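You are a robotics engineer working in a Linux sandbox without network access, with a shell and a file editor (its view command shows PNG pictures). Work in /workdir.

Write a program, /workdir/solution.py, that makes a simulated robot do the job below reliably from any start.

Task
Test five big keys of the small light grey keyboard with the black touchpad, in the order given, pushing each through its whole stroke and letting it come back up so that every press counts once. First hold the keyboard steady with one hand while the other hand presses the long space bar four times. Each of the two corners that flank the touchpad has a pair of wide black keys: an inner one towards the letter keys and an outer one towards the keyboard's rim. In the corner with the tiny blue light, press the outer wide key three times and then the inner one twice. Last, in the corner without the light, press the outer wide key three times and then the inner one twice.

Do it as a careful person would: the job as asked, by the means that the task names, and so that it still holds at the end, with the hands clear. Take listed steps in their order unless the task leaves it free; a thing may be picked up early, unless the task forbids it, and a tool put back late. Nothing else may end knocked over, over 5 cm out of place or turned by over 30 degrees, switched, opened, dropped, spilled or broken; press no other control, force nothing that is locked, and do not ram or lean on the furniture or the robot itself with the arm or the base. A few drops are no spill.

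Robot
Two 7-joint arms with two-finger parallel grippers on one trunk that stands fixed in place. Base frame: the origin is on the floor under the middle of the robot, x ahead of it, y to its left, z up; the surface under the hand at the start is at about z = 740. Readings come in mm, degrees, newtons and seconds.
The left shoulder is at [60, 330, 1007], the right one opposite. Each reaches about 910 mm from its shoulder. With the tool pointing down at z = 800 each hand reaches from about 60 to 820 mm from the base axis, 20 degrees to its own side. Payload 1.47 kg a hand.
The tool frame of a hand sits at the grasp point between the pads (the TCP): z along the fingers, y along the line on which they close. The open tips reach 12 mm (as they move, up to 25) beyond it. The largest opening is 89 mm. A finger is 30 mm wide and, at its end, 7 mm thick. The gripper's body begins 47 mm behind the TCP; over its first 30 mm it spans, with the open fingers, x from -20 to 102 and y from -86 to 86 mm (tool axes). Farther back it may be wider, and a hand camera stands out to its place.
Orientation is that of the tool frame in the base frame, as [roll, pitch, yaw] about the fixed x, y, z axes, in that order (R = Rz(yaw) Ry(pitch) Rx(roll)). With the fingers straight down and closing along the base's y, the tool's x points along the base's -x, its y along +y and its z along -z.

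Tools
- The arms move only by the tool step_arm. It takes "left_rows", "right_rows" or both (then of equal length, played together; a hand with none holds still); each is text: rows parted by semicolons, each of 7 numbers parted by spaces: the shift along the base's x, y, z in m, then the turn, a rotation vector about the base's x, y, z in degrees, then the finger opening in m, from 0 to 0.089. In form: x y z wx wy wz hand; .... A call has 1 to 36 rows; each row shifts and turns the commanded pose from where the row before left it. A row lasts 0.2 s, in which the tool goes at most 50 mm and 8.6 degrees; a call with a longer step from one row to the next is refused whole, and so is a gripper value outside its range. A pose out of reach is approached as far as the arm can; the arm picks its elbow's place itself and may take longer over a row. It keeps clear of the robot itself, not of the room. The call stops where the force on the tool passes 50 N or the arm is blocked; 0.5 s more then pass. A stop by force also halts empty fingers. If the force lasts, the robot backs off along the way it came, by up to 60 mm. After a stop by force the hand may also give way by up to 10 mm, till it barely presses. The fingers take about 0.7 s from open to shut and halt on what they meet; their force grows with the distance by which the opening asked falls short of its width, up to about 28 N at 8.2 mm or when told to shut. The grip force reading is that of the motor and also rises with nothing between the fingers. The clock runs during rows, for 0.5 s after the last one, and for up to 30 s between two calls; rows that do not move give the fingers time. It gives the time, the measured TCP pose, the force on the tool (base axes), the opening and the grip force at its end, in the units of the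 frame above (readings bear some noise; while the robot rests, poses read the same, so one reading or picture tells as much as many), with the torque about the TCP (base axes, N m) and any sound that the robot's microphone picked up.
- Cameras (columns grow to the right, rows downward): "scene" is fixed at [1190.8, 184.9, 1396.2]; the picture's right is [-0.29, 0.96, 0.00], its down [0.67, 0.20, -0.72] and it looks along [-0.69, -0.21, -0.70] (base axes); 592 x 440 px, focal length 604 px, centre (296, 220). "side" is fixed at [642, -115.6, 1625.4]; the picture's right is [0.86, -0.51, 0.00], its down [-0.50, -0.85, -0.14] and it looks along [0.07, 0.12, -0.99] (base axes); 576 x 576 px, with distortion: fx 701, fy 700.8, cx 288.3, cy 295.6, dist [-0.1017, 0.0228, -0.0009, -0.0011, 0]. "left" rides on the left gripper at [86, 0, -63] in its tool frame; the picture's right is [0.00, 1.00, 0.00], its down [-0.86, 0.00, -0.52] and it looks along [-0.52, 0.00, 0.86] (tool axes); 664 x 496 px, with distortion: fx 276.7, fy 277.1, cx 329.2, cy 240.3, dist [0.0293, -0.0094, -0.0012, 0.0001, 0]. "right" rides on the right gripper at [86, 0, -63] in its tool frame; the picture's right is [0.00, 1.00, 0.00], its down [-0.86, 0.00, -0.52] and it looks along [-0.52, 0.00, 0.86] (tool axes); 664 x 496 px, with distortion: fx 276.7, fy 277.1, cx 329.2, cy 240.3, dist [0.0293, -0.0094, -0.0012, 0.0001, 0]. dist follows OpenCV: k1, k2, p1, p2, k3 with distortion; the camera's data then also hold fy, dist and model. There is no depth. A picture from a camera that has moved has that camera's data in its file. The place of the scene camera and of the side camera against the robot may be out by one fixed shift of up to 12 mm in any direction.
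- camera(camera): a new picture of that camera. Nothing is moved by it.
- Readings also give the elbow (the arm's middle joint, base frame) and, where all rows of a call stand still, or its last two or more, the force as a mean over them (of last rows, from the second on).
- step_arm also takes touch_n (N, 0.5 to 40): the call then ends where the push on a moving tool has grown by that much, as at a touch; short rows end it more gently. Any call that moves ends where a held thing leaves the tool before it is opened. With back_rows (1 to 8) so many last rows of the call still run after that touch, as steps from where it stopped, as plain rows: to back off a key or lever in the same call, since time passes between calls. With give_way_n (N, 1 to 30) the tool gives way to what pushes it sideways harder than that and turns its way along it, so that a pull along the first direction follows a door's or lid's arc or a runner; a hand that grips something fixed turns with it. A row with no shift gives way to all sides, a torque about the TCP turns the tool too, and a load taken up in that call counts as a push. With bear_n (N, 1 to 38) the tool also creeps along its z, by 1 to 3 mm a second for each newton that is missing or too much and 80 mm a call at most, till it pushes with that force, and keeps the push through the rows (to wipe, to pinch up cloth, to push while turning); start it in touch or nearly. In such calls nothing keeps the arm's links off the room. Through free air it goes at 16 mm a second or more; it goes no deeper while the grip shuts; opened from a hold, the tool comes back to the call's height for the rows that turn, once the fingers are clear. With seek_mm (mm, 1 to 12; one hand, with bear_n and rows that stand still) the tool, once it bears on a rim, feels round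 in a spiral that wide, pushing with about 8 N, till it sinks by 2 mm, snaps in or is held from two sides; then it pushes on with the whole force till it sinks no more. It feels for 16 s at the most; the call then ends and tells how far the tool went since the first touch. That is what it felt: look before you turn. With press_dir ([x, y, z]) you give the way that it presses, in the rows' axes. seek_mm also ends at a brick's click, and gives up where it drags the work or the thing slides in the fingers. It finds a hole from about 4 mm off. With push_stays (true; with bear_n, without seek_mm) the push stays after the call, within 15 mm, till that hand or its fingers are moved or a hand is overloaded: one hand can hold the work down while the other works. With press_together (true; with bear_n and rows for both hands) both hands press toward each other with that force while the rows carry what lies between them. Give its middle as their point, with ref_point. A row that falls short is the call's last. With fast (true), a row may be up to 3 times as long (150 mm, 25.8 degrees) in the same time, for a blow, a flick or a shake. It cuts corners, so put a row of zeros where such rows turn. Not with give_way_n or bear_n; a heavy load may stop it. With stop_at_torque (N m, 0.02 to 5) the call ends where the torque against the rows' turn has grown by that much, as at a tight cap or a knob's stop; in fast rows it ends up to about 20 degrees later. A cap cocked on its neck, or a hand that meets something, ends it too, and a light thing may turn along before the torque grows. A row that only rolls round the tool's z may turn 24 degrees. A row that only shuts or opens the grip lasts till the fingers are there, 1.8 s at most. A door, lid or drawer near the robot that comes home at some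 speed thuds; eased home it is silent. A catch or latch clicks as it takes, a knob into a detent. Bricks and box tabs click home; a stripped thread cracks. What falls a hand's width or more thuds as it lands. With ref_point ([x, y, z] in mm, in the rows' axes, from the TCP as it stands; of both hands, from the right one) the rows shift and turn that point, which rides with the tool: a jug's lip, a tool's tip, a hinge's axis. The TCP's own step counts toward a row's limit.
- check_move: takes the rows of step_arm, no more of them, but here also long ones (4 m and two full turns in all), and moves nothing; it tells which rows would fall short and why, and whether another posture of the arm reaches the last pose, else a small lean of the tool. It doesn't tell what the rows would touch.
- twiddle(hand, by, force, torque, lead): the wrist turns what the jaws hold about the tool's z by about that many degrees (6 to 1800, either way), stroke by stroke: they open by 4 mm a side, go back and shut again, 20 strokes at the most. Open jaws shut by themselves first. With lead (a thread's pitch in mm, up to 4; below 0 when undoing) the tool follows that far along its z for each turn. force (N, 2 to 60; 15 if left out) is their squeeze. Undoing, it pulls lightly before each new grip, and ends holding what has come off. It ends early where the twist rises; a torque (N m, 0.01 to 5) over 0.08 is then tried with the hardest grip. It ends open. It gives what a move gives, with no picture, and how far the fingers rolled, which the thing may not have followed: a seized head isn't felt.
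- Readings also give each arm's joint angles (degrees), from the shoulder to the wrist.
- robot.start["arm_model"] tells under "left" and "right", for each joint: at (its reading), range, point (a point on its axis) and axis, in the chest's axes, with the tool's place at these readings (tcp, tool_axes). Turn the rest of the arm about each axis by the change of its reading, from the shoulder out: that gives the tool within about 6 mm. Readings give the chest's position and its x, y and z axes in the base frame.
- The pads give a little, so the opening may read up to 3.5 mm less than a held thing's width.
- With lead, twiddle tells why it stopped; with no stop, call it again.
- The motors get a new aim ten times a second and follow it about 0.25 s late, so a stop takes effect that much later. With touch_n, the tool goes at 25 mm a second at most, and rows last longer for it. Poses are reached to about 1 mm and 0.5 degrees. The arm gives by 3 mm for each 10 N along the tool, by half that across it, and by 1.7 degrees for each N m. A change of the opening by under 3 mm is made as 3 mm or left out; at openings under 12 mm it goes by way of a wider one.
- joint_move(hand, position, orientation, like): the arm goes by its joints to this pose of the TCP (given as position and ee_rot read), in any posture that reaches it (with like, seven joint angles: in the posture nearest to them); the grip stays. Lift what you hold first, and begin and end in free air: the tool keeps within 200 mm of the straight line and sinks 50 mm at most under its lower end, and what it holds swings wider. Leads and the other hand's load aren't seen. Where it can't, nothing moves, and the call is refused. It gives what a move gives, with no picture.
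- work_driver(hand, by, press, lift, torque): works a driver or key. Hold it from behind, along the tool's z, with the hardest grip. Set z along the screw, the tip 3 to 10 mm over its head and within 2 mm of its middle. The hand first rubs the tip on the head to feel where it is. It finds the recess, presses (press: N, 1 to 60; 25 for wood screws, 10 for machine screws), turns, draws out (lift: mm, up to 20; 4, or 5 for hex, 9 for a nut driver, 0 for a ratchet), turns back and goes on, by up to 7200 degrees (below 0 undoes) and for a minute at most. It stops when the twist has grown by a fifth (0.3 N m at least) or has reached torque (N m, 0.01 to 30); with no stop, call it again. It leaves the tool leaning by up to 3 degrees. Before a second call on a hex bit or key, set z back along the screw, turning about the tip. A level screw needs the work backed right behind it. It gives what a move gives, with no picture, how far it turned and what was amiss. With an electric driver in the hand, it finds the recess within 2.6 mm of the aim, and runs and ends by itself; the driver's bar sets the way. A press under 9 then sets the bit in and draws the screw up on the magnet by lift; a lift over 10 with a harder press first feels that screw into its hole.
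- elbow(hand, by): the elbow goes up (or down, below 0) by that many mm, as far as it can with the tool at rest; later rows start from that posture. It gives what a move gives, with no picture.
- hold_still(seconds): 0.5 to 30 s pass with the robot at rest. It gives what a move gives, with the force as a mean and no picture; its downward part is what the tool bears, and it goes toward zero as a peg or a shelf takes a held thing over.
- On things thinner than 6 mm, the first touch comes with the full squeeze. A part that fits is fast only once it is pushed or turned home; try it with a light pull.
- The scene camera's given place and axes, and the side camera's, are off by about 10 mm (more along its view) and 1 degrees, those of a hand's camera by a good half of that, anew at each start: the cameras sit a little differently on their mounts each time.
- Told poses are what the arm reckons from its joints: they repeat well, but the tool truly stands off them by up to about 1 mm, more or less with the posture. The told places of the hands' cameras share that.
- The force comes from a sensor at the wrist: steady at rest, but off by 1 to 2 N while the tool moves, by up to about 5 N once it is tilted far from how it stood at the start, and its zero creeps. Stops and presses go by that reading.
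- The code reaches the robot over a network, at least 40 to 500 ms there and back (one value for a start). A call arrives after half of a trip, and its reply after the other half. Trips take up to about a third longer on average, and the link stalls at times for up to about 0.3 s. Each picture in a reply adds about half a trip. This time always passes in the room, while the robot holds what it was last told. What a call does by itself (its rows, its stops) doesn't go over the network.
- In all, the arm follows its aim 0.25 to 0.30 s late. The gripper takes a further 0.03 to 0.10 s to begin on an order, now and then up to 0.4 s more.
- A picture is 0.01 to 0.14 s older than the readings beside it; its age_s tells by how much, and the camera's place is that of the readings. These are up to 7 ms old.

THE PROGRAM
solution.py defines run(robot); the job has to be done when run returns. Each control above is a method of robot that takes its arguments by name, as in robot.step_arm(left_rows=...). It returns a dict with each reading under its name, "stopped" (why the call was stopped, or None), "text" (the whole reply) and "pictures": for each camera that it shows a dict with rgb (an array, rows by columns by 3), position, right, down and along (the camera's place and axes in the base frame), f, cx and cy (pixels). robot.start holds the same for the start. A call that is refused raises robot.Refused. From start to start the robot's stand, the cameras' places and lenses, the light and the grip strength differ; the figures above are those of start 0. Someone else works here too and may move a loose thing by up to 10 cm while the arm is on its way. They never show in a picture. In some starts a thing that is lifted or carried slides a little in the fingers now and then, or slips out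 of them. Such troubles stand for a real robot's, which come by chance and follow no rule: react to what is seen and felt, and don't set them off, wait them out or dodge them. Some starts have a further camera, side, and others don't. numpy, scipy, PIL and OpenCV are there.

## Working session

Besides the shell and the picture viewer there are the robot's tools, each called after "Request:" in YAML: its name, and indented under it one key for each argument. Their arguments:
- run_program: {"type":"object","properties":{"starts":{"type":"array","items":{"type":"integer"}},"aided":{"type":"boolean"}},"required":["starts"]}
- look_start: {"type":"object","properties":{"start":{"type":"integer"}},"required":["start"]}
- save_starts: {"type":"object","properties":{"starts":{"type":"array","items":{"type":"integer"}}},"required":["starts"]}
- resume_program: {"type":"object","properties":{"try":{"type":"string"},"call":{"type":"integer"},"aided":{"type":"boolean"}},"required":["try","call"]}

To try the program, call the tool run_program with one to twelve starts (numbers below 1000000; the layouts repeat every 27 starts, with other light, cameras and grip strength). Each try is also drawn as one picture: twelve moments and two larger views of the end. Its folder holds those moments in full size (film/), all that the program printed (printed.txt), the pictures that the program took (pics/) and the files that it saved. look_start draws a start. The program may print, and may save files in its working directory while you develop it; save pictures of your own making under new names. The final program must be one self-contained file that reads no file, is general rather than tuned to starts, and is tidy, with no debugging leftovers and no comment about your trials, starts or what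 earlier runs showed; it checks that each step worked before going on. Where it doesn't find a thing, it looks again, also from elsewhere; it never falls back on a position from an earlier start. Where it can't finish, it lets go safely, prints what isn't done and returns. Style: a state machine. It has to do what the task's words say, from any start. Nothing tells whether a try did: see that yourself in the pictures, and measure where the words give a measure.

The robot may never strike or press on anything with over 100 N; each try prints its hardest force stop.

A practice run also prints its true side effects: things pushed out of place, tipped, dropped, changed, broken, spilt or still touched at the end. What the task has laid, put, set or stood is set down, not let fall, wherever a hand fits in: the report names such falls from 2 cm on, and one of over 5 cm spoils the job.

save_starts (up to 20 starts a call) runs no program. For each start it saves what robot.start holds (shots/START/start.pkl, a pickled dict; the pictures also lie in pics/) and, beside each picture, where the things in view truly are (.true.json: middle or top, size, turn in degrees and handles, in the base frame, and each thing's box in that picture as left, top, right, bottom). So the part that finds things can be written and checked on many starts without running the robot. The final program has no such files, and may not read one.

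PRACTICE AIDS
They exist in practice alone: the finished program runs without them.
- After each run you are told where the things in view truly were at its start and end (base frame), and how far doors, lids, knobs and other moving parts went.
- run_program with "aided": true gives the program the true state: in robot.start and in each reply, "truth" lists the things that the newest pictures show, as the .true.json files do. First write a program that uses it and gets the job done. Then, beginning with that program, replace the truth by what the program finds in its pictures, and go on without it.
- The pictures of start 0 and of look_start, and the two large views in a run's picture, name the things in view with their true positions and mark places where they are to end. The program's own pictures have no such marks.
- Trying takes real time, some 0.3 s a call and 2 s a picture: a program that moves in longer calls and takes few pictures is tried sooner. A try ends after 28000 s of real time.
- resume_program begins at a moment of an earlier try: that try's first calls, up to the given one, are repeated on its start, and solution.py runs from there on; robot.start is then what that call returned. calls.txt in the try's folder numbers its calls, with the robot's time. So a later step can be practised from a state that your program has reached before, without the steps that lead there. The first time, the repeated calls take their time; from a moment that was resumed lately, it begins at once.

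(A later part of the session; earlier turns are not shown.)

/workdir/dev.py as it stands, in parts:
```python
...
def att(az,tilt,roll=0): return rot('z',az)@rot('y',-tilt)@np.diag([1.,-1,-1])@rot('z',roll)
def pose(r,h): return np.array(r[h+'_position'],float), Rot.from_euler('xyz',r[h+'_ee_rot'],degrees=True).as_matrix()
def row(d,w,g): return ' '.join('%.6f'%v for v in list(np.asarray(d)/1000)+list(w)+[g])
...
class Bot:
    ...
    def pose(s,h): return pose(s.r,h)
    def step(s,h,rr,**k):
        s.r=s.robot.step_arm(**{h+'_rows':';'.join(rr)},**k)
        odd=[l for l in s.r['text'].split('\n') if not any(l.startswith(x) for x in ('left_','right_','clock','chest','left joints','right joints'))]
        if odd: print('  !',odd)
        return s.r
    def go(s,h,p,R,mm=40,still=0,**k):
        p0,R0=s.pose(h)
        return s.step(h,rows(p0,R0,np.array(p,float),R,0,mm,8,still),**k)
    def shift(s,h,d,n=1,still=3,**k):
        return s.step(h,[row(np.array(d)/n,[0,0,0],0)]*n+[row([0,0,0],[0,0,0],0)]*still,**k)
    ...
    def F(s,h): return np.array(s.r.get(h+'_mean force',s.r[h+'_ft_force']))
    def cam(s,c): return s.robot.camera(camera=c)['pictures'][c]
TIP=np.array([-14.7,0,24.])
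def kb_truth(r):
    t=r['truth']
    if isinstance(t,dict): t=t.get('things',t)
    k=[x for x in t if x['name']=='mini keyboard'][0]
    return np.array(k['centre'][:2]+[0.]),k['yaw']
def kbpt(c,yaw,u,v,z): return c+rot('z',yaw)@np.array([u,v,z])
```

View /workdir/v/z.png

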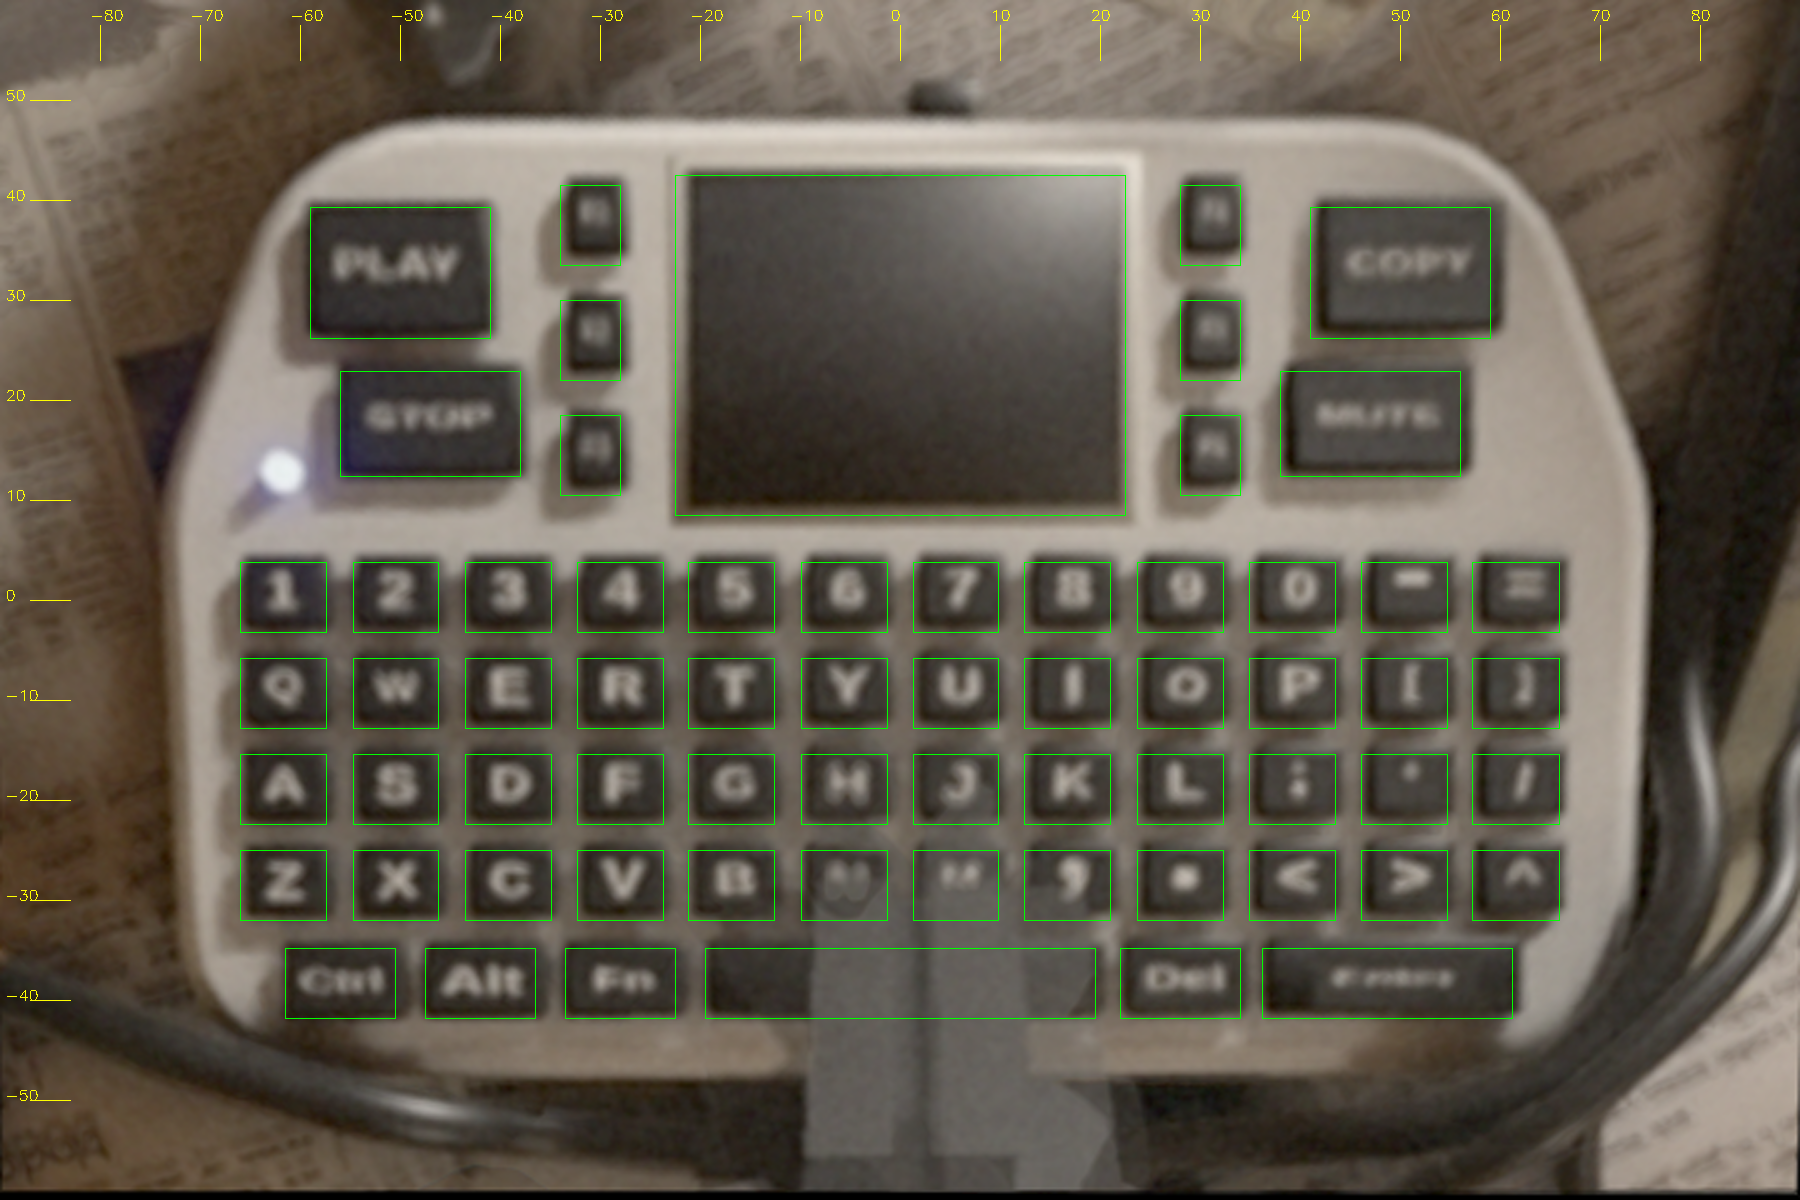

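```bash
cd /workdir; cat > solution.py <<'E'
import sys; sys.path.insert(0,'/workdir')
from dev import *
def run(robot):
    b=Bot(robot); log=[]
    c,yaw=kb_truth(robot.start)
    b.r=robot.step_arm(left_rows=';'.join([row([0,0,0],[0,0,180/22],0)]*22),right_rows=';'.join([row([0,0,0],[0,0,-180/22],0)]*22))
    def tipgo(h,P,R,**k):
        r=b.go(h,P-R@TIP,R,still=2,**k); print(h,'err',b.pose(h)[0]-P+R@TIP,r[h+'_joint angles']); return r
    def look(h):
        p=b.cam(h); log.append((h,b.pose(h),p))
    def tip(h): p,R=b.pose(h); return p+R@TIP
    Rr=att(yaw+170,50)
    tipgo('right',np.array([560,-260,900.]),Rr)
    h='left'
    for (u,v,z,az,t,ro) in [(0,-50,850,-34,40,0),(0,-55,795,-34,30,0),(-20,-50,795,-75,45,0),(20,-50,795,5,45,0),(0,-60,795,-34,60,0)]:
        tipgo(h,kbpt(c,yaw,u,v,z),att(az,t,ro)); look(h)
    R=att(yaw+90,50)
    tipgo(h,kbpt(c,yaw,0,-38.3,765),R,mm=20)
    tipgo('right',kbpt(c,yaw,65,12.5,800),Rr)
    tipgo('right',kbpt(c,yaw,65,12.5,762),Rr,mm=15); look(h); look('right'); look2=b.cam('side')
    b.shift('right',[0,0,-14],n=20,still=0,touch_n=3); print('hold touch',tip('right'),b.F('right'))
    b.shift('right',[0,0,0],still=6,bear_n=8,press_dir=[0,0,-1],push_stays=True); print('hold',tip('right'),b.F('right')); print(b.r['text'])
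    look(h)
    for name,u,v in [('space',0,-38.3),('play',-50,32.7),('stop',-47,17.6),('copy',50,32.7),('mute',47,17.6)]:
        if name!='space': tipgo(h,kbpt(c,yaw,u,v,775),R,mm=20)
        tipgo(h,kbpt(c,yaw,u,v,758),R,mm=10); look(h)
        b.shift(h,[0,0,0],still=4); F0=b.F(h)
        print(name)
        if name in('space','play','mute'):
          for i in range(14):
            b.shift(h,[0,0,-0.8],still=4); print('   ',tip(h),b.F(h)-F0,b.F('right'))
            if (b.F(h)-F0)[2]>11: break
          tipgo(h,kbpt(c,yaw,u,v,759),R,mm=5)
        for st in (0.5,1.0):
            t0=b.r['clock']
            b.step(h,[row([0,0,-st],[0,0,0],0)]*int(11/st)+[row([0,0,2.5],[0,0,0],0)]*2,touch_n=6,back_rows=2)
            print('  press',st,tip(h),b.F(h)-F0,b.r['stopped'],b.r['clock']-t0,[k for k in b.r if 'left' not in k and 'right' not in k])
        if name=='space':
            print('hold after',tip('right'),b.F('right'))
            b.shift('right',[0,0,40],n=4,still=0); tipgo('right',np.array([560,-260,900.]),Rr)
        b.shift(h,[0,0,15],n=2,still=0)
    b.shift(h,[0,0,60],n=2,still=0)
    pickle.dump(log,open('log.pkl','wb'))
E
```

```text
(no output)
```

Request:
run_program:
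  starts: [0,1,2]
  aided: true

```text
start 0: the program ran to its end; ended at 195 s after 103 calls; force stops 0; side effects: none; picture: runs/006_start0/film.png
truly, at the start (base frame, mm): mini keyboard middle [804.0, -47.0, 746.0], turned -124.0 degrees; space key middle [772.0, -26.0, 754.0], slid to -0.0 (shut 0.0, open 1.0); play key middle [859.0, -24.0, 754.0], slid to -0.0 (shut 0.0, open 1.0); stop key middle [845.0, -18.0, 754.0], slid to -0.0 (shut 0.0, open 1.0); copy key middle [803.0, -107.0, 754.0], slid to -0.0 (shut 0.0, open 1.0); mute key middle [792.0, -96.0, 754.0], slid to -0.0 (shut 0.0, open 1.0); memory stick middle [615.0, -382.0, 775.0], turned -90.0 degrees; usb hub middle [615.0, -410.0, 749.0], turned -90.0 degrees; reversing camera lead middle [733.0, -127.0, 744.0]; up arrow key middle [746.0, -82.0, 754.0], slid to -0.0 (shut 0.0, open 1.0); slash key middle [754.0, -88.0, 754.0], slid to -0.0 (shut 0.0, open 1.0); touch screen middle [791.0, -333.0, 765.0], turned -94.0 degrees; close bracket key middle [762.0, -93.0, 754.0], slid to -0.0 (shut 0.0, open 1.0); enter key middle [745.0, -66.0, 754.0], slid to -0.0 (shut 0.0, open 1.0); forward arrow key middle [752.0, -73.0, 754.0], slid to -0.0 (shut 0.0, open 1.0); equals key middle [770.0, -98.0, 754.0], slid to -0.0 (shut 0.0, open 1.0)
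truly, at the end (base frame, mm): mini keyboard middle [806.0, -47.0, 746.0], turned -123.0 degrees; space key middle [774.0, -26.0, 754.0], slid to -0.0 (shut 0.0, open 1.0); play key middle [861.0, -23.0, 754.0], slid to -0.0 (shut 0.0, open 1.0); stop key middle [847.0, -17.0, 754.0], slid to -0.0 (shut 0.0, open 1.0); copy key middle [806.0, -107.0, 754.0], slid to -0.0 (shut 0.0, open 1.0); mute key middle [795.0, -96.0, 754.0], slid to -0.0 (shut 0.0, open 1.0); minus key middle [779.0, -89.0, 754.0], slid to -0.0 (shut 0.0, open 1.0); zero key middle [785.0, -80.0, 754.0], slid to -0.0 (shut 0.0, open 1.0); equals key middle [773.0, -99.0, 754.0], slid to -0.0 (shut 0.0, open 1.0); open bracket key middle [771.0, -84.0, 754.0], slid to -0.0 (shut 0.0, open 1.0); letter p key middle [777.0, -75.0, 754.0], slid to -0.0 (shut 0.0, open 1.0); close bracket key middle [765.0, -93.0, 754.0], slid to -0.0 (shut 0.0, open 1.0); function six key middle [802.0, -80.0, 754.0], slid to -0.0 (shut 0.0, open 1.0); nine key middle [791.0, -71.0, 754.0], slid to -0.0 (shut 0.0, open 1.0); quote key middle [763.0, -79.0, 754.0], slid to -0.0 (shut 0.0, open 1.0); letter o key middle [783.0, -65.0, 754.0], slid to -0.0 (shut 0.0, open 1.0)
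truly, parts that move: space key slides from 0 (shut) to 1 (open) mm: -0 at the start, -0 to 1 on the way, -0 at the end; play key slides from 0 (shut) to 1 (open) mm: -0 at the start, -0 to 1 on the way, -0 at the end; stop key slides from 0 (shut) to 1 (open) mm: -0 at the start, -0 to -0 on the way, -0 at the end; copy key slides from 0 (shut) to 1 (open) mm: -0 at the start, -0 to -0 on the way, -0 at the end; mute key slides from 0 (shut) to 1 (open) mm: -0 at the start, -0 to 1 on the way, -0 at the end; up arrow key slides from 0 (shut) to 1 (open) mm: -0 at the start, -0 to -0 on the way, -0 at the end; slash key slides from 0 (shut) to 1 (open) mm: -0 at the start, -0 to -0 on the way, -0 at the end; close bracket key slides from 0 (shut) to 1 (open) mm: -0 at the start, -0 to -0 on the way, -0 at the end
13', 'chest position', 'chest axes', 'heard', 'truth', 'pictures']
left err [ 0.66  0.14 -0.29] [30.2, 72.5, 2.5, 54.0, 15.6, 3.4, -19.5]
left err [-0.94 -0.16 -0.49] [30.8, 74.7, 1.4, 52.3, 15.7, 3.4, -18.3]
copy
  ! ['a touch in row 20; it went on from row 23', 'heard: click']
  press 0.5 [ 802.58 -107.07  759.53] [0.03 0.27 0.12] None 5.600000000000023 ['stopped', 'text', 'clock', 'a touch in row 20; it went on from row 23', 'chest position', 'chest axes', 'heard', 'truth', 'pictures']
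  ! ['a touch in row 11; it went on from row 12', 'heard: click']
  press 1.0 [ 802.53 -107.57  758.41] [-0.17  0.07 -0.08] None 3.8999999999999773 ['stopped', 'text', 'clock', 'a touch in row 11; it went on from row 12', 'chest position', 'chest axes', 'heard', 'truth', 'pictures']
left err [ 0.6  -0.09  0.51] [28.6, 68.0, 4.8, 62.3, 15.3, -0.2, -21.1]
left err [ 0.1  -0.89 -0.49] [28.6, 70.6, 5.2, 60.5, 15.0, -0.8, -21.2]
mute
    [792.34 -96.82 756.8 ] [-0.1   0.11  0.11] [ 0.27 -0.6  -1.02]
    [792.34 -96.82 756.8 ] [-0.18  0.2   0.14] [ 0.27 -0.6  -1.04]
    [792.14 -96.72 755.5 ] [-0.3   0.03  0.09] [ 0.3  -0.61 -1.05]
    [792.44 -96.62 755.1 ] [-0.13  0.01  0.99] [ 0.28 -0.61 -1.04]
  ! ['heard: click']
    [792.44 -96.62 754.6 ] [-0.2   0.08  1.75] [ 0.29 -0.6  -1.02]
    [792.44 -96.82 754.2 ] [-0.18  0.01  2.3 ] [ 0.29 -0.61 -1.03]
    [792.48 -96.84 754.01] [-1.06  0.48  3.79] [ 0.3  -0.59 -1.04]
    [792.48 -96.84 754.01] [-1.8   0.84  4.75] [ 0.32 -0.59 -1.02]
    [792.48 -96.84 754.01] [-1.76  0.82  4.77] [ 0.3  -0.57 -1.05]
    [792.64 -96.94 753.93] [-2.09  1.03  5.58] [ 0.32 -0.56 -1.05]
    [792.69 -96.92 753.96] [-1.77  0.02  6.13] [ 0.37 -0.58 -1.04]
    [793.02 -96.99 753.86] [-2.47  1.15  7.16] [ 0.35 -0.56 -1.02]
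    [793.02 -96.99 753.86] [-2.44  1.13  7.2 ] [ 0.4  -0.57 -1.02]
    [792.99 -97.04 753.79] [-1.22  0.3   7.44] [ 0.34 -0.58 -0.99]
left err [-0.   -0.69 -4.99] [28.9, 71.0, 4.6, 60.1, 14.9, -0.6, -20.9]
  ! ['a touch in row 11; it went on from row 23']
  press 0.5 [791.   -95.31 757.78] [-0.22  0.4   0.11] None 3.700000000000017 ['stopped', 'text', 'clock', 'a touch in row 11; it went on from row 23', 'chest position', 'chest axes', 'truth', 'pictures']
  ! ['a touch in row 12; it went on from row 13', 'heard: click, click']
  press 1.0 [791.72 -95.17 755.62] [ 0.08  0.   -0.09] None 4.099999999999994 ['stopped', 'text', 'clock', 'a touch in row 12; it went on from row 13', 'chest position', 'chest axes', 'heard', 'truth', 'pictures']

start 1: the program ran to its end; ended at 194 s after 103 calls; force stops 0; side effects: none; picture: runs/006_start1/film.png
truly, at the start (base frame, mm): mini keyboard middle [704.0, -47.0, 746.0], turned -124.0 degrees; space key middle [672.0, -26.0, 754.0], slid to -0.0 (shut 0.0, open 1.0); play key middle [759.0, -24.0, 754.0], slid to -0.0 (shut 0.0, open 1.0); stop key middle [745.0, -18.0, 754.0], slid to -0.0 (shut 0.0, open 1.0); copy key middle [703.0, -107.0, 754.0], slid to -0.0 (shut 0.0, open 1.0); mute key middle [692.0, -96.0, 754.0], slid to -0.0 (shut 0.0, open 1.0); memory stick middle [515.0, -382.0, 775.0], turned -90.0 degrees; usb hub middle [515.0, -410.0, 749.0], turned -90.0 degrees; touch screen middle [691.0, -333.0, 765.0], turned -94.0 degrees; reversing camera lead middle [633.0, -127.0, 744.0]; hub cable middle [666.0, -514.0, 747.0]; close bracket key middle [662.0, -93.0, 754.0], slid to -0.0 (shut 0.0, open 1.0); equals key middle [670.0, -98.0, 754.0], slid to -0.0 (shut 0.0, open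 1.0); slash key middle [654.0, -88.0, 754.0], slid to -0.0 (shut 0.0, open 1.0); up arrow key middle [646.0, -82.0, 754.0], slid to -0.0 (shut 0.0, open 1.0); screen cable middle [712.0, -484.0, 747.0]
truly, at the end (base frame, mm): mini keyboard middle [707.0, -49.0, 746.0], turned -124.0 degrees; space key middle [675.0, -27.0, 754.0], slid to -0.0 (shut 0.0, open 1.0); play key middle [762.0, -25.0, 754.0], slid to -0.0 (shut 0.0, open 1.0); stop key middle [748.0, -19.0, 754.0], slid to -0.0 (shut 0.0, open 1.0); copy key middle [706.0, -108.0, 754.0], slid to -0.0 (shut 0.0, open 1.0); mute key middle [695.0, -98.0, 754.0], slid to -0.0 (shut 0.0, open 1.0); minus key middle [679.0, -91.0, 754.0], slid to -0.0 (shut 0.0, open 1.0); zero key middle [685.0, -82.0, 754.0], slid to -0.0 (shut 0.0, open 1.0); open bracket key middle [671.0, -86.0, 754.0], slid to -0.0 (shut 0.0, open 1.0); equals key middle [673.0, -100.0, 754.0], slid to -0.0 (shut 0.0, open 1.0); letter p key middle [677.0, -76.0, 754.0], slid to -0.0 (shut 0.0, open 1.0); close bracket key middle [665.0, -95.0, 754.0], slid to -0.0 (shut 0.0, open 1.0); nine key middle [692.0, -72.0, 754.0], slid to -0.0 (shut 0.0, open 1.0); function six key middle [702.0, -82.0, 754.0], slid to -0.0 (shut 0.0, open 1.0); quote key middle [663.0, -80.0, 754.0], slid to -0.0 (shut 0.0, open 1.0); letter o key middle [684.0, -67.0, 754.0], slid to -0.0 (shut 0.0, open 1.0)
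truly, parts that move: space key slides from 0 (shut) to 1 (open) mm: -0 at the start, -0 to 1 on the way, -0 at the end; play key slides from 0 (shut) to 1 (open) mm: -0 at the start, -0 to 1 on the way, -0 at the end; stop key slides from 0 (shut) to 1 (open) mm: -0 at the start, -0 to -0 on the way, -0 at the end; copy key slides from 0 (shut) to 1 (open) mm: -0 at the start, -0 to -0 on the way, -0 at the end; mute key slides from 0 (shut) to 1 (open) mm: -0 at the start, -0 to 1 on the way, -0 at the end; close bracket key slides from 0 (shut) to 1 (open) mm: -0 at the start, -0 to -0 on the way, -0 at the end; equals key slides from 0 (shut) to 1 (open) mm: -0 at the start, -0 to -0 on the way, -0 at the end; slash key slides from 0 (shut) to 1 (open) mm: -0 at the start, -0 to -0 on the way, -0 at the end
, 'chest position', 'chest axes', 'heard', 'truth', 'pictures']
left err [-0.24 -0.06 -0.89] [35.1, 54.3, -1.6, 90.2, -1.7, -14.3, 2.8]
left err [-0.64  0.24  0.61] [35.2, 56.4, -1.6, 89.2, -1.6, -15.5, 2.8]
copy
  ! ['a touch in row 20; it went on from row 23', 'heard: click, click']
  press 0.5 [ 702.82 -106.6   758.54] [ 0.06 -0.14  0.14] None 5.799999999999983 ['stopped', 'text', 'clock', 'a touch in row 20; it went on from row 23', 'chest position', 'chest axes', 'heard', 'truth', 'pictures']
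  ! ['a touch in row 11; it went on from row 12', 'heard: click, click']
  press 1.0 [ 702.74 -106.28  758.33] [-0.04 -0.24 -0.06] None 3.8000000000000114 ['stopped', 'text', 'clock', 'a touch in row 11; it went on from row 12', 'chest position', 'chest axes', 'heard', 'truth', 'pictures']
left err [0.4  0.11 0.11] [33.4, 52.0, 0.1, 94.8, -2.8, -16.8, 2.3]
left err [ 0.2   0.21 -0.39] [34.1, 54.4, -0.8, 93.7, -2.3, -18.2, 2.2]
mute
    [692.64 -95.56 756.71] [ 0.09  0.11 -0.06] [-0.09 -0.46  1.49]
    [692.54 -95.56 756.61] [ 0.1   0.12 -0.09] [-0.09 -0.46  1.49]
    [692.54 -95.56 755.71] [0.05 0.03 0.01] [-0.12 -0.48  1.5 ]
    [692.44 -95.66 754.81] [ 0.08 -0.01  0.78] [-0.14 -0.46  1.5 ]
    [692.47 -95.68 754.63] [0.01 0.03 2.04] [-0.14 -0.44  1.5 ]
  ! ['heard: click']
    [692.57 -95.58 754.23] [-0.38  0.26  3.36] [-0.14 -0.44  1.51]
    [692.57 -95.58 754.13] [-0.59  0.38  3.71] [-0.14 -0.45  1.51]
    [692.61 -95.61 753.84] [-1.08  0.62  4.78] [-0.14 -0.43  1.48]
    [692.61 -95.61 753.74] [-1.33  0.79  5.05] [-0.16 -0.43  1.49]
    [692.61 -95.61 753.74] [-2.05  1.27  6.31] [-0.17 -0.4   1.49]
    [692.65 -95.84 753.56] [-2.68  1.74  7.5 ] [-0.16 -0.41  1.49]
    [692.65 -95.84 753.56] [-2.61  1.72  7.5 ] [-0.18 -0.41  1.5 ]
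    [692.99 -96.06 753.58] [-2.61  1.68  8.31] [-0.18 -0.39  1.46]
    [693.37 -96.23 753.59] [-2.14  2.32  9.19] [-0.18 -0.4   1.45]
left err [-0.1   0.11 -4.69] [34.5, 54.8, -1.1, 93.4, -1.7, -17.9, 2.5]
  ! ['a touch in row 12; it went on from row 23']
  press 0.5 [690.92 -95.01 757.79] [ 0.08 -0.31  0.18] None 3.9000000000000057 ['stopped', 'text', 'clock', 'a touch in row 12; it went on from row 23', 'chest position', 'chest axes', 'truth', 'pictures']
  ! ['a touch in row 12; it went on from row 13', 'heard: click']
  press 1.0 [691.51 -95.66 757.01] [ 0.48  0.29 -0.22] None 4.700000000000017 ['stopped', 'text', 'clock', 'a touch in row 12; it went on from row 13', 'chest position', 'chest axes', 'heard', 'truth', 'pictures']

start 2: the program ran to its end; ended at 189 s after 103 calls; force stops 0; side effects: none; picture: runs/006_start2/film.png
truly, at the start (base frame, mm): mini keyboard middle [754.0, 3.0, 746.0], turned -124.0 degrees; space key middle [722.0, 24.0, 754.0], slid to -0.0 (shut 0.0, open 1.0); play key middle [809.0, 26.0, 754.0], slid to -0.0 (shut 0.0, open 1.0); stop key middle [795.0, 32.0, 754.0], slid to -0.0 (shut 0.0, open 1.0); copy key middle [753.0, -57.0, 754.0], slid to -0.0 (shut 0.0, open 1.0); mute key middle [742.0, -46.0, 754.0], slid to -0.0 (shut 0.0, open 1.0); memory stick middle [565.0, -332.0, 775.0], turned -90.0 degrees; usb hub middle [565.0, -360.0, 749.0], turned -90.0 degrees; reversing camera lead middle [683.0, -77.0, 744.0]; touch screen middle [741.0, -283.0, 765.0], turned -94.0 degrees; up arrow key middle [696.0, -32.0, 754.0], slid to -0.0 (shut 0.0, open 1.0); slash key middle [704.0, -38.0, 754.0], slid to -0.0 (shut 0.0, open 1.0); enter key middle [695.0, -16.0, 754.0], slid to -0.0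 (shut 0.0, open 1.0); close bracket key middle [712.0, -43.0, 754.0], slid to -0.0 (shut 0.0, open 1.0); forward arrow key middle [702.0, -23.0, 754.0], slid to -0.0 (shut 0.0, open 1.0); equals key middle [720.0, -48.0, 754.0], slid to -0.0 (shut 0.0, open 1.0)
truly, at the end (base frame, mm): mini keyboard middle [756.0, 3.0, 746.0], turned -123.0 degrees; space key middle [724.0, 24.0, 754.0], slid to -0.0 (shut 0.0, open 1.0); play key middle [811.0, 27.0, 754.0], slid to -0.0 (shut 0.0, open 1.0); stop key middle [797.0, 32.0, 754.0], slid to -0.0 (shut 0.0, open 1.0); copy key middle [756.0, -57.0, 754.0], slid to -0.0 (shut 0.0, open 1.0); mute key middle [745.0, -46.0, 754.0], slid to -0.0 (shut 0.0, open 1.0); minus key middle [729.0, -40.0, 754.0], slid to -0.0 (shut 0.0, open 1.0); zero key middle [735.0, -30.0, 754.0], slid to -0.0 (shut 0.0, open 1.0); open bracket key middle [721.0, -34.0, 754.0], slid to -0.0 (shut 0.0, open 1.0); equals key middle [723.0, -49.0, 754.0], slid to -0.0 (shut 0.0, open 1.0); letter p key middle [727.0, -25.0, 754.0], slid to -0.0 (shut 0.0, open 1.0); function six key middle [751.0, -31.0, 754.0], slid to -0.0 (shut 0.0, open 1.0); close bracket key middle [715.0, -44.0, 754.0], slid to -0.0 (shut 0.0, open 1.0); nine key middle [741.0, -21.0, 754.0], slid to -0.0 (shut 0.0, open 1.0); quote key middle [713.0, -29.0, 754.0], slid to -0.0 (shut 0.0, open 1.0); letter o key middle [733.0, -16.0, 754.0], slid to -0.0 (shut 0.0, open 1.0)
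truly, parts that move: space key slides from 0 (shut) to 1 (open) mm: -0 at the start, -0 to 1 on the way, -0 at the end; play key slides from 0 (shut) to 1 (open) mm: -0 at the start, -0 to 1 on the way, -0 at the end; stop key slides from 0 (shut) to 1 (open) mm: -0 at the start, -0 to -0 on the way, -0 at the end; copy key slides from 0 (shut) to 1 (open) mm: -0 at the start, -0 to -0 on the way, -0 at the end; mute key slides from 0 (shut) to 1 (open) mm: -0 at the start, -0 to 1 on the way, -0 at the end; up arrow key slides from 0 (shut) to 1 (open) mm: -0 at the start, -0 to -0 on the way, -0 at the end; slash key slides from 0 (shut) to 1 (open) mm: -0 at the start, -0 to -0 on the way, -0 at the end; enter key slides from 0 (shut) to 1 (open) mm: -0 at the start, -0 to -0 on the way, -0 at the end
11; it went on from row 12', 'chest position', 'chest axes', 'heard', 'truth', 'pictures']
left err [0.86 0.54 0.51] [21.5, 57.4, 9.5, 84.7, -2.0, -11.3, -8.7]
left err [-0.44  0.34  0.01] [20.9, 59.7, 10.2, 83.8, -2.8, -12.4, -9.2]
copy
  ! ['a touch in row 16; it went on from row 23', 'heard: click']
  press 0.5 [752.77 -56.56 758.31] [-0.17  0.16 -0.05] None 5.100000000000023 ['stopped', 'text', 'clock', 'a touch in row 16; it went on from row 23', 'chest position', 'chest axes', 'heard', 'truth', 'pictures']
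  ! ['a touch in row 11; it went on from row 12', 'heard: click']
  press 1.0 [752.91 -56.35 757.45] [-0.17  0.26  0.05] None 3.799999999999983 ['stopped', 'text', 'clock', 'a touch in row 11; it went on from row 12', 'chest position', 'chest axes', 'heard', 'truth', 'pictures']
left err [-0.1  -0.29 -0.89] [21.0, 55.0, 9.3, 89.6, -2.3, -13.8, -8.6]
left err [-0.1   0.11  0.61] [19.8, 57.5, 10.7, 88.6, -3.4, -15.3, -9.1]
mute
    [742.34 -46.04 757.88] [0.19 0.18 0.04] [-0.39 -0.01  0.28]
    [742.54 -46.14 756.68] [ 0.05  0.17 -0.06] [-0.38  0.    0.28]
    [742.34 -46.24 755.88] [ 0.1   0.21 -0.14] [-0.4   0.    0.32]
    [742.54 -46.14 755.18] [-0.02  0.23  0.15] [-0.44 -0.02  0.3 ]
    [742.57 -46.17 754.79] [-0.15  0.28  1.22] [-0.4   0.03  0.3 ]
    [742.47 -46.17 754.69] [0.14 0.17 2.05] [-0.4   0.01  0.3 ]
  ! ['heard: click']
    [742.47 -46.17 754.19] [-0.24  0.48  3.24] [-0.42 -0.02  0.29]
    [742.51 -46.19 754.21] [-0.55  0.65  3.68] [-0.44  0.    0.26]
    [742.21 -46.19 754.01] [-1.29  1.04  4.76] [-0.45 -0.02  0.25]
    [742.25 -46.22 754.02] [-1.98  1.42  5.75] [-0.43 -0.04  0.29]
    [742.25 -46.22 754.02] [-2.01  1.38  5.82] [-0.42 -0.04  0.26]
    [742.55 -46.32 753.92] [-2.13  1.63  6.75] [-0.41 -0.05  0.24]
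    [742.81 -46.41 753.94] [-2.63  1.85  7.83] [-0.44 -0.05  0.23]
    [743.45 -46.74 753.86] [-2.69  1.91  8.7 ] [-0.38 -0.02  0.19]
left err [-0.9   0.41 -4.89] [20.2, 57.6, 10.2, 88.3, -2.9, -14.1, -8.8]
  ! ['a touch in row 10; it went on from row 23']
  press 0.5 [741.07 -45.02 758.11] [0.1  0.15 0.02] None 3.6999999999999886 ['stopped', 'text', 'clock', 'a touch in row 10; it went on from row 23', 'chest position', 'chest axes', 'truth', 'pictures']
  ! ['a touch in row 11; it went on from row 12', 'heard: click, click']
  press 1.0 [740.91 -45.44 758.32] [ 0.6  -0.05  0.22] None 4.0 ['stopped', 'text', 'clock', 'a touch in row 11; it went on from row 12', 'chest position', 'chest axes', 'heard', 'truth', 'pictures']
```

```bash
cd /workdir; sed -e "s/\['stopped', 'text'.*//" runs/006_start0/printed.txt | cut -c1-230 | head -100
```

```text
right err [-0.09 -0.17 -0.89] [-34.9, -4.2, 32.7, 139.5, 84.2, 36.6, -116.6]
left err [-0.29 -0.49  1.37] [42.7, 49.1, -21.4, 78.3, 51.2, 20.0, -43.1]
left err [ 0.09  0.55 -0.43] [42.1, 57.8, -25.2, 68.7, 44.1, 31.7, -33.5]
left err [ 0.37 -0.19 -0.47] [17.0, 62.1, -0.5, 57.2, 54.7, 47.9, -92.1]
left err [-0.41  0.09 -1.37] [70.4, 75.3, -60.0, 74.8, 49.3, 23.0, 22.4]
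left err [0.08 0.44 1.07] [2.8, 59.3, 32.4, 94.8, 7.1, -27.5, -36.2]
left err [ 0.06 -0.11 -0.69] [14.9, 60.1, 19.0, 82.4, 17.2, -11.1, -35.6]
right err [0.09 0.31 0.11] [-3.2, 48.8, 25.2, 87.5, 63.9, 11.3, -98.7]
right err [ 0.89 -0.09  0.11] [-5.1, 54.6, 28.7, 85.0, 65.9, 9.0, -104.7]
  ! ["stopped in row 17 (right hand): the force on the tool changed by as much as was asked; the commanded pose now lies on the row's line, as far along as the tool got"]
hold touch [ 778.62 -107.79  752.76] [ 0.2 -0.6 -0.8]
hold [ 779.61 -107.55  752.69] [-2.38 -1.42  6.65]
clock: 37.0
left_position: [764.8, -20.6, 791.3]
left_ee_rot: [-179.9, -50.4, -34.2]
left_ft_force: [-0.6, -0.3, -0.2]
left_mean force: [-0.48, -0.47, -0.08]
left_torque: [0.02, -0.07, 0.06]
left_grip_width: 0.0
left_finger_force: 19.4
left_joint angles: [14.8, 60.1, 19.0, 82.4, 17.2, -11.1, -35.6]
left_elbow: [324.8, 242.0, 1109.9]
right_position: [773.3, -114.2, 779.3]
right_ee_rot: [-179.8, -50.5, 46.0]
right_ft_force: [-2.3, -1.3, 7.4]
right_mean force: [-2.38, -1.42, 6.65]
right_still pressing with: 8
right_torque: [0.13, -0.01, 0.08]
right_grip_width: 0.0
right_finger_force: 22.2
right_joint angles: [-5.8, 56.4, 29.9, 84.2, 66.4, 8.3, -106.7]
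right_elbow: [329.9, -330.9, 1130.9]
right joints allow a turn about the tool's z of: [280.0, -170.0]
chest position: [-0.1, -0.0, 1006.9]
chest axes: [[1.0, 0.0, 0.0003], [0.0, 1.0, 0.0], [-0.0003, 0.0, 1.0]]
left err [-0.64 -0.11  0.31] [14.7, 61.0, 19.3, 82.0, 16.9, -11.6, -35.7]
space
    [772.34 -25.84 756.83] [-0.3   0.02 -0.32] [-2.25 -1.36  7.47]
    [772.34 -25.84 756.93] [-0.29 -0.11 -0.25] [-2.27 -1.35  7.46]
    [772.14 -25.94 755.93] [-0.4  -0.15 -0.12] [-2.26 -1.37  7.48]
    [771.84 -25.84 755.13] [-0.45 -0.2  -0.11] [-2.28 -1.39  7.5 ]
    [771.83 -25.85 754.83] [-0.14 -0.22  0.9 ] [-2.24 -1.42  7.43]
    [771.97 -25.88 754.24] [-0.26 -0.28  2.51] [-2.15 -1.39  7.33]
    [771.99 -25.84 754.14] [-0.49 -0.2   2.85] [-2.13 -1.37  7.3 ]
  ! ['heard: click']
    [771.89 -25.84 753.84] [-1.06  0.08  3.85] [-2.04 -1.39  7.22]
    [771.89 -25.84 753.74] [-1.17  0.14  4.07] [-2.01 -1.37  7.25]
    [771.93 -25.87 753.96] [-1.69  0.44  5.1 ] [-2.51 -1.57  7.99]
    [771.93 -25.87 753.96] [-2.55  0.92  6.22] [-2.61 -1.62  8.36]
    [771.97 -25.89 753.88] [-3.24  1.31  7.29] [-2.51 -1.61  8.3 ]
    [771.97 -25.89 753.88] [-3.25  1.3   7.38] [-2.51 -1.62  8.34]
    [772.07 -25.89 753.88] [-3.93  1.6   8.42] [-2.41 -1.62  8.25]
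left err [ 0.06 -0.41 -4.59] [15.1, 61.5, 18.8, 81.3, 16.9, -10.9, -35.4]
  ! ['a touch in row 11; it went on from row 23', 'heard: click']
  press 0.5 [772.48 -25.44 758.02] [-0.17 -0.16 -0.2 ] None 3.9000000000000057 
  ! ['a touch in row 9; it went on from row 12', 'heard: click']
  press 1.0 [771.68 -25.54 759.02] [-0.47 -0.46  0.4 ] None 3.5 
hold after [ 779.74 -107.61  752.71] [-2.8 -1.8  8.7]
right err [ 0.11 -0.37 -0.29] [-41.1, -4.5, 38.6, 139.3, 83.8, 37.4, -116.2]
left err [0.14 0.54 0.51] [19.2, 77.5, 11.0, 44.0, 14.3, 10.5, -30.3]
left err [-0.06 -0.16  0.11] [19.6, 80.8, 11.3, 40.8, 14.0, 10.4, -30.5]
play
    [859.03 -23.95 757.43] [ 0.06 -0.13 -0.05] [ 0.5  -0.61 -0.77]
    [859.13 -24.15 756.13] [ 0.05 -0.01 -0.15] [ 0.49 -0.62 -0.76]
    [859.13 -24.15 756.13] [ 0.01  0.02 -0.18] [ 0.49 -0.61 -0.74]
    [859.13 -23.95 755.23] [ 0.   -0.07 -0.12] [ 0.51 -0.61 -0.76]
    [859.37 -23.98 754.84] [ 0.02 -0.04  0.88] [ 0.5  -0.59 -0.76]
  ! ['heard: click']
    [859.33 -23.95 754.33] [-0.46  0.06  1.94] [ 0.48 -0.6  -0.78]
    [859.37 -23.98 754.04] [-1.19  0.42  3.07] [ 0.46 -0.64 -0.78]
    [859.49 -23.94 754.04] [-1.56  0.67  3.41] [ 0.46 -0.63 -0.81]
    [859.63 -24.07 754.06] [-2.08  1.05  4.21] [ 0.45 -0.6  -0.81]
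    [860.09 -24.26 753.98] [-2.06  0.95  4.88] [ 0.43 -0.62 -0.81]
    [860.09 -24.26 753.98] [-2.01  0.9   4.94] [ 0.43 -0.63 -0.82]
    [860.67 -24.61 754.01] [ 0.49 -0.22  4.98] [ 0.45 -0.64 -0.84]
    [860.67 -24.51 753.91] [-0.17 -0.06  5.95] [ 0.46 -0.65 -0.81]
    [860.71 -24.54 753.92] [-1.56  0.47  7.05] [ 0.44 -0.68 -0.8 ]
left err [-0.66  0.64 -5.09] [19.7, 81.2, 10.9, 40.4, 13.9, 10.8, -30.0]
  ! ['a touch in row 14; it went on from row 23', 'heard: click']
  press 0.5 [858.17 -23.24 758.34] [ 0.23  0.32 -0.34] None 4.3999999999999915 
  ! ['a touch in row 12; it went on from row 13', 'heard: click, click']
  press 1.0 [857.01 -22.93 755.28] [-0.17  0.22 -0.44] None 4.1000000000000085 
left err [ 0.44 -0.42  0.91] [17.3, 71.9, 13.7, 55.4, 14.6, 4.4, -32.6]
left err [0.04 0.08 0.11] [17.5, 74.3, 13.6, 53.4, 14.3, 4.7, -32.5]
stop
  ! ['a touch in row 20; it went on from row 23', 'heard: click']
  press 0.5 [844.02 -17.56 758.28] [0.3  0.07 0.34] None 5.6000000000000085 
  ! ['a touch in row 12; it went on from row 13', 'heard: click']
  press 1.0 [844.41 -17.58 757.04] [ 0.3  -0.13 -0.36] None 4.599999999999994 
left err [ 0.66  0.14 -0.29] [30.2, 72.5, 2.5, 54.0, 15.6, 3.4, -19.5]
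left err [-0.94 -0.16 -0.49] [30.8, 74.7, 1.4, 52.3, 15.7, 3.4, -18.3]
copy
  ! ['a touch in row 20; it went on from row 23', 'heard: click']
  press 0.5 [ 802.58 -107.07  759.53] [0.03 0.27 0.12] None 5.600000000000023 
  ! ['a touch in row 11; it went on from row 12', 'heard: click']
  press 1.0 [ 802.53 -107.57  758.41] [-0.17  0.07 -0.08] None 3.8999999999999773 
left err [ 0.6  -0.09  0.51] [28.6, 68.0, 4.8, 62.3, 15.3, -0.2, -21.1]
left err [ 0.1  -0.89 -0.49] [28.6, 70.6, 5.2, 60.5, 15.0, -0.8, -21.2]
mute
    [792.34 -96.82 756.8 ] [-0.1   0.11  0.11] [ 0.27 -0.6  -1.02]
```

```bash
cd /workdir; for s in 1 2; do sed -e "s/\['stopped', 'text'.*//" runs/006_start$s/printed.txt | grep -v -e '^left_' -e '^right_' -e '^chest' -e 'left err' | cut -c1-200 | head -58; echo; done
```

```text
right err [-0.09  1.03 -0.19] [-95.2, 45.8, 89.2, 146.5, -26.8, 5.0, -38.1]
right err [-0.51 -0.39 -0.79] [-31.6, 49.0, 48.0, 119.3, -16.6, -12.4, -35.5]
right err [-0.11 -0.19  0.01] [-28.4, 53.6, 44.2, 117.6, -17.1, -15.9, -36.9]
  ! ["stopped in row 18 (right hand): the force on the tool changed by as much as was asked; the commanded pose now lies on the row's line, as far along as the tool got"]
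hold touch [ 678.18 -108.41  753.2 ] [-0.5 -0.6  2.3]
hold [ 678.46 -108.23  753.16] [-2.59 -1.71  7.37]
clock: 35.1
right joints allow a turn about the tool's z of: [340.0, -280.0]
space
    [671.98 -25.53 757.33] [ 0.23 -0.01  0.03] [-2.81 -1.86  8.3 ]
    [671.78 -25.53 756.43] [0.28 0.17 0.04] [-2.81 -1.87  8.31]
    [671.88 -25.43 755.53] [ 0.18  0.05 -0.08] [-2.8  -1.86  8.32]
    [672.18 -25.13 755.13] [ 0.16 -0.11  0.37] [-2.76 -1.83  8.3 ]
    [672.24 -25.12 754.74] [ 0.38 -0.1   1.44] [-2.71 -1.82  8.26]
    [672.34 -25.12 754.44] [ 0.86 -0.15  2.17] [-2.69 -1.82  8.26]
  ! ['heard: click']
    [672.38 -25.14 753.96] [ 0.52 -0.08  3.23] [-2.65 -1.83  8.21]
    [672.38 -25.14 753.86] [0.24 0.06 3.7 ] [-2.59 -1.8   8.17]
    [672.42 -25.17 753.78] [-0.53  0.54  5.07] [-2.51 -1.77  8.12]
    [672.42 -25.07 753.68] [-1.26  0.96  6.32] [-2.41 -1.76  8.02]
    [672.45 -25.1  753.69] [-1.81  1.31  7.37] [-2.31 -1.73  7.99]
    [672.45 -25.1  753.69] [-1.96  1.43  7.71] [-2.28 -1.73  7.99]
    [672.45 -25.1  753.59] [-2.7   1.87  8.98] [-2.2  -1.67  7.94]
    [672.39 -25.12 753.61] [-3.41  2.27 10.29] [-2.13 -1.66  7.86]
  ! ['a touch in row 10; it went on from row 23', 'heard: click']
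  press 0.5 [671.03 -25.96 757.92] [-0.01 -0.06 -0.16] None 3.700000000000003 
  ! ['a touch in row 9; it went on from row 12', 'heard: click']
  press 1.0 [671.83 -26.06 757.82] [-0.01 -0.36 -0.06] None 3.5 
hold after [ 678.46 -108.23  753.16] [-2.9 -1.9  8.5]
right err [ 0.21 -0.67  0.51] [-95.3, 46.8, 89.0, 145.9, -29.4, 6.2, -36.0]
play
    [759.38 -23.86 757.2 ] [ 0.08 -0.07  0.19] [-0.21 -0.43  1.57]
    [759.28 -23.86 756.1 ] [-0.11 -0.14  0.02] [-0.2  -0.44  1.55]
    [759.28 -23.86 756.1 ] [-0.21 -0.15 -0.05] [-0.2  -0.44  1.55]
    [759.18 -23.86 755.1 ] [-0.12  0.04  0.24] [-0.17 -0.45  1.57]
    [759.34 -23.95 754.71] [0.01 0.01 1.63] [-0.18 -0.44  1.59]
    [759.31 -24.09 754.51] [ 0.18 -0.06  2.64] [-0.17 -0.44  1.6 ]
  ! ['heard: click']
    [759.33 -24.07 754.01] [-0.29  0.15  3.75] [-0.17 -0.46  1.59]
    [759.43 -23.77 753.81] [-0.52  0.29  4.12] [-0.14 -0.45  1.57]
    [759.47 -23.69 753.83] [-1.35  0.75  5.31] [-0.12 -0.46  1.56]
    [759.47 -23.69 753.73] [-2.07  1.13  6.43] [-0.13 -0.47  1.58]
    [759.47 -23.69 753.73] [-2.02  1.06  6.43] [-0.11 -0.47  1.57]
    [759.51 -23.72 753.74] [-2.73  1.46  7.56] [-0.13 -0.47  1.56]
    [759.84 -23.95 753.66] [-2.68  1.35  8.29] [-0.13 -0.46  1.54]
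    [760.28 -24.57 753.68] [-3.26  1.65  9.25] [-0.15 -0.46  1.53]
  ! ['a touch in row 8; it went on from row 23', 'heard: click']
  press 0.5 [758.07 -23.95 757.37] [ 0.1   0.28 -0.3 ] None 3.200000000000003 
  ! ['a touch in row 10; it went on from row 12', 'heard: click, click']
  press 1.0 [757.77 -23.95 757.57] [ 0.2   0.18 -0.3 ] None 3.799999999999997 
stop
  ! ['a touch in row 17; it went on from row 23', 'heard: click']
  press 0.5 [744.43 -18.07 757.46] [-0.16 -0.06  0.13] None 5.099999999999994 
  ! ['a touch in row 12; it went on from row 13', 'heard: click']
  press 1.0 [745.12 -18.58 757.26] [-0.06 -0.06 -0.07] None 4.700000000000003 
copy
  ! ['a touch in row 20; it went on from row 23', 'heard: click, click']
  press 0.5 [ 702.82 -106.6   758.54] [ 0.06 -0.14  0.14] None 5.799999999999983 

right err [-0.59 -0.17 -0.59] [84.0, -41.7, -86.8, 147.5, -4.9, 4.3, -55.0]
right err [-0.21  0.61  0.21] [162.8, -52.5, -136.1, 104.3, 4.3, -7.5, -49.7]
right err [ 0.49 -0.39  0.31] [163.2, -58.4, -136.6, 102.6, 2.2, -10.7, -51.7]
  ! ["stopped in row 16 (right hand): the force on the tool changed by as much as was asked; the commanded pose now lies on the row's line, as far along as the tool got"]
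hold touch [728.62 -58.11 753.43] [ 0.1 -0.2  0.6]
hold [729.26 -57.86 753.38] [-3.14 -1.74  7.2 ]
clock: 35.4
right joints allow a turn about the tool's z of: [310.0, -200.0]
space
    [722.1   24.57 757.44] [-0.1  -0.06  0.07] [-3.21 -1.74  7.44]
    [722.    24.57 756.74] [0.1  0.15 0.05] [-3.19 -1.71  7.43]
    [721.6   24.77 756.04] [ 0.31 -0.01  0.05] [-3.21 -1.68  7.42]
    [722.1   24.57 755.04] [0.31 0.38 0.98] [-3.1  -1.61  7.35]
    [722.1   24.57 754.74] [0.5  0.41 1.92] [-3.15 -1.62  7.38]
  ! ['heard: click']
    [721.94  24.55 754.26] [0.22 0.71 3.28] [-3.06 -1.6   7.34]
    [721.94  24.55 754.06] [0.02 0.8  3.7 ] [-3.03 -1.56  7.35]
    [721.98  24.52 753.88] [-0.71  1.13  4.85] [-2.96 -1.56  7.34]
    [721.98  24.52 753.88] [-0.71  1.15  4.84] [-2.96 -1.52  7.34]
    [721.97  24.51 753.78] [-1.59  1.57  6.32] [-2.88 -1.46  7.27]
    [722.03  24.52 753.79] [-2.38  1.93  7.57] [-2.77 -1.43  7.2 ]
    [722.03  24.52 753.69] [-3.05  2.25  8.73] [-2.68 -1.38  7.11]
    [722.03  24.52 753.69] [-3.03  2.27  8.82] [-2.71 -1.36  7.15]
    [722.07  24.49 753.71] [-3.76  2.64 10.08] [-2.66 -1.32  7.08]
  ! ['a touch in row 10; it went on from row 23', 'heard: click']
  press 0.5 [722.47  24.08 758.11] [-0.05  0.19  0.12] None 3.5 
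  ! ['a touch in row 10; it went on from row 12', 'heard: click']
  press 1.0 [722.07  24.58 758.41] [ 0.05 -0.01  0.12] None 3.6000000000000085 
hold after [729.36 -57.56 753.48] [-2.9 -1.3  7.2]
right err [0.21 0.13 1.51] [84.0, -42.3, -87.1, 147.4, -7.8, 4.4, -52.7]
play
    [809.76  25.48 757.76] [ 0.    0.   -0.01] [-0.37 -0.07 -0.2 ]
    [809.56  25.78 756.96] [-0.04 -0.17 -0.01] [-0.34 -0.09 -0.21]
    [809.76  25.38 755.76] [ 0.04 -0.11  0.12] [-0.33 -0.08 -0.21]
    [809.7   25.46 755.28] [ 0.12 -0.01  0.9 ] [-0.3  -0.06 -0.2 ]
    [809.7   25.46 754.78] [ 0.01 -0.17  1.61] [-0.31 -0.09 -0.25]
  ! ['heard: click']
    [809.7   25.66 754.28] [ 0.13 -0.29  2.16] [-0.36 -0.11 -0.25]
    [809.64  25.63 754.19] [-0.71  0.01  3.68] [-0.37 -0.11 -0.27]
    [809.64  25.63 754.19] [-0.73 -0.02  3.74] [-0.4  -0.09 -0.29]
    [809.64  25.63 754.09] [-1.53  0.29  4.86] [-0.41 -0.07 -0.27]
    [809.64  25.63 754.09] [-2.3   0.59  5.96] [-0.42 -0.07 -0.26]
    [809.8   25.64 754.01] [-2.9   0.83  6.9 ] [-0.45 -0.07 -0.25]
    [809.8   25.64 754.01] [-2.87  0.82  6.95] [-0.47 -0.08 -0.24]
    [810.23  25.4  754.02] [-2.5   0.58  7.39] [-0.47 -0.08 -0.24]
    [810.91  25.25 754.06] [-1.66  0.22  7.86] [-0.5  -0.12 -0.19]
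  ! ['a touch in row 9; it went on from row 23', 'heard: click']
  press 0.5 [807.42  26.45 758.51] [ 0.23 -0.1  -0.01] None 3.5 
  ! ['a touch in row 11; it went on from row 12', 'heard: click, click']
  press 1.0 [808.05  26.63 758.92] [ 0.23 -0.2  -0.51] None 3.799999999999997 
stop
  ! ['a touch in row 16; it went on from row 23', 'heard: click']
  press 0.5 [794.74  31.87 759.13] [ 0.12  0.49 -0.19] None 4.900000000000006 
  ! ['a touch in row 11; it went on from row 12', 'heard: click']
  press 1.0 [795.44  31.97 758.53] [ 0.22  0.39 -0.09] None 3.9000000000000057 
copy
  ! ['a touch in row 16; it went on from row 23', 'heard: click']
  press 0.5 [752.77 -56.56 758.31] [-0.17  0.16 -0.05] None 5.100000000000023 
```

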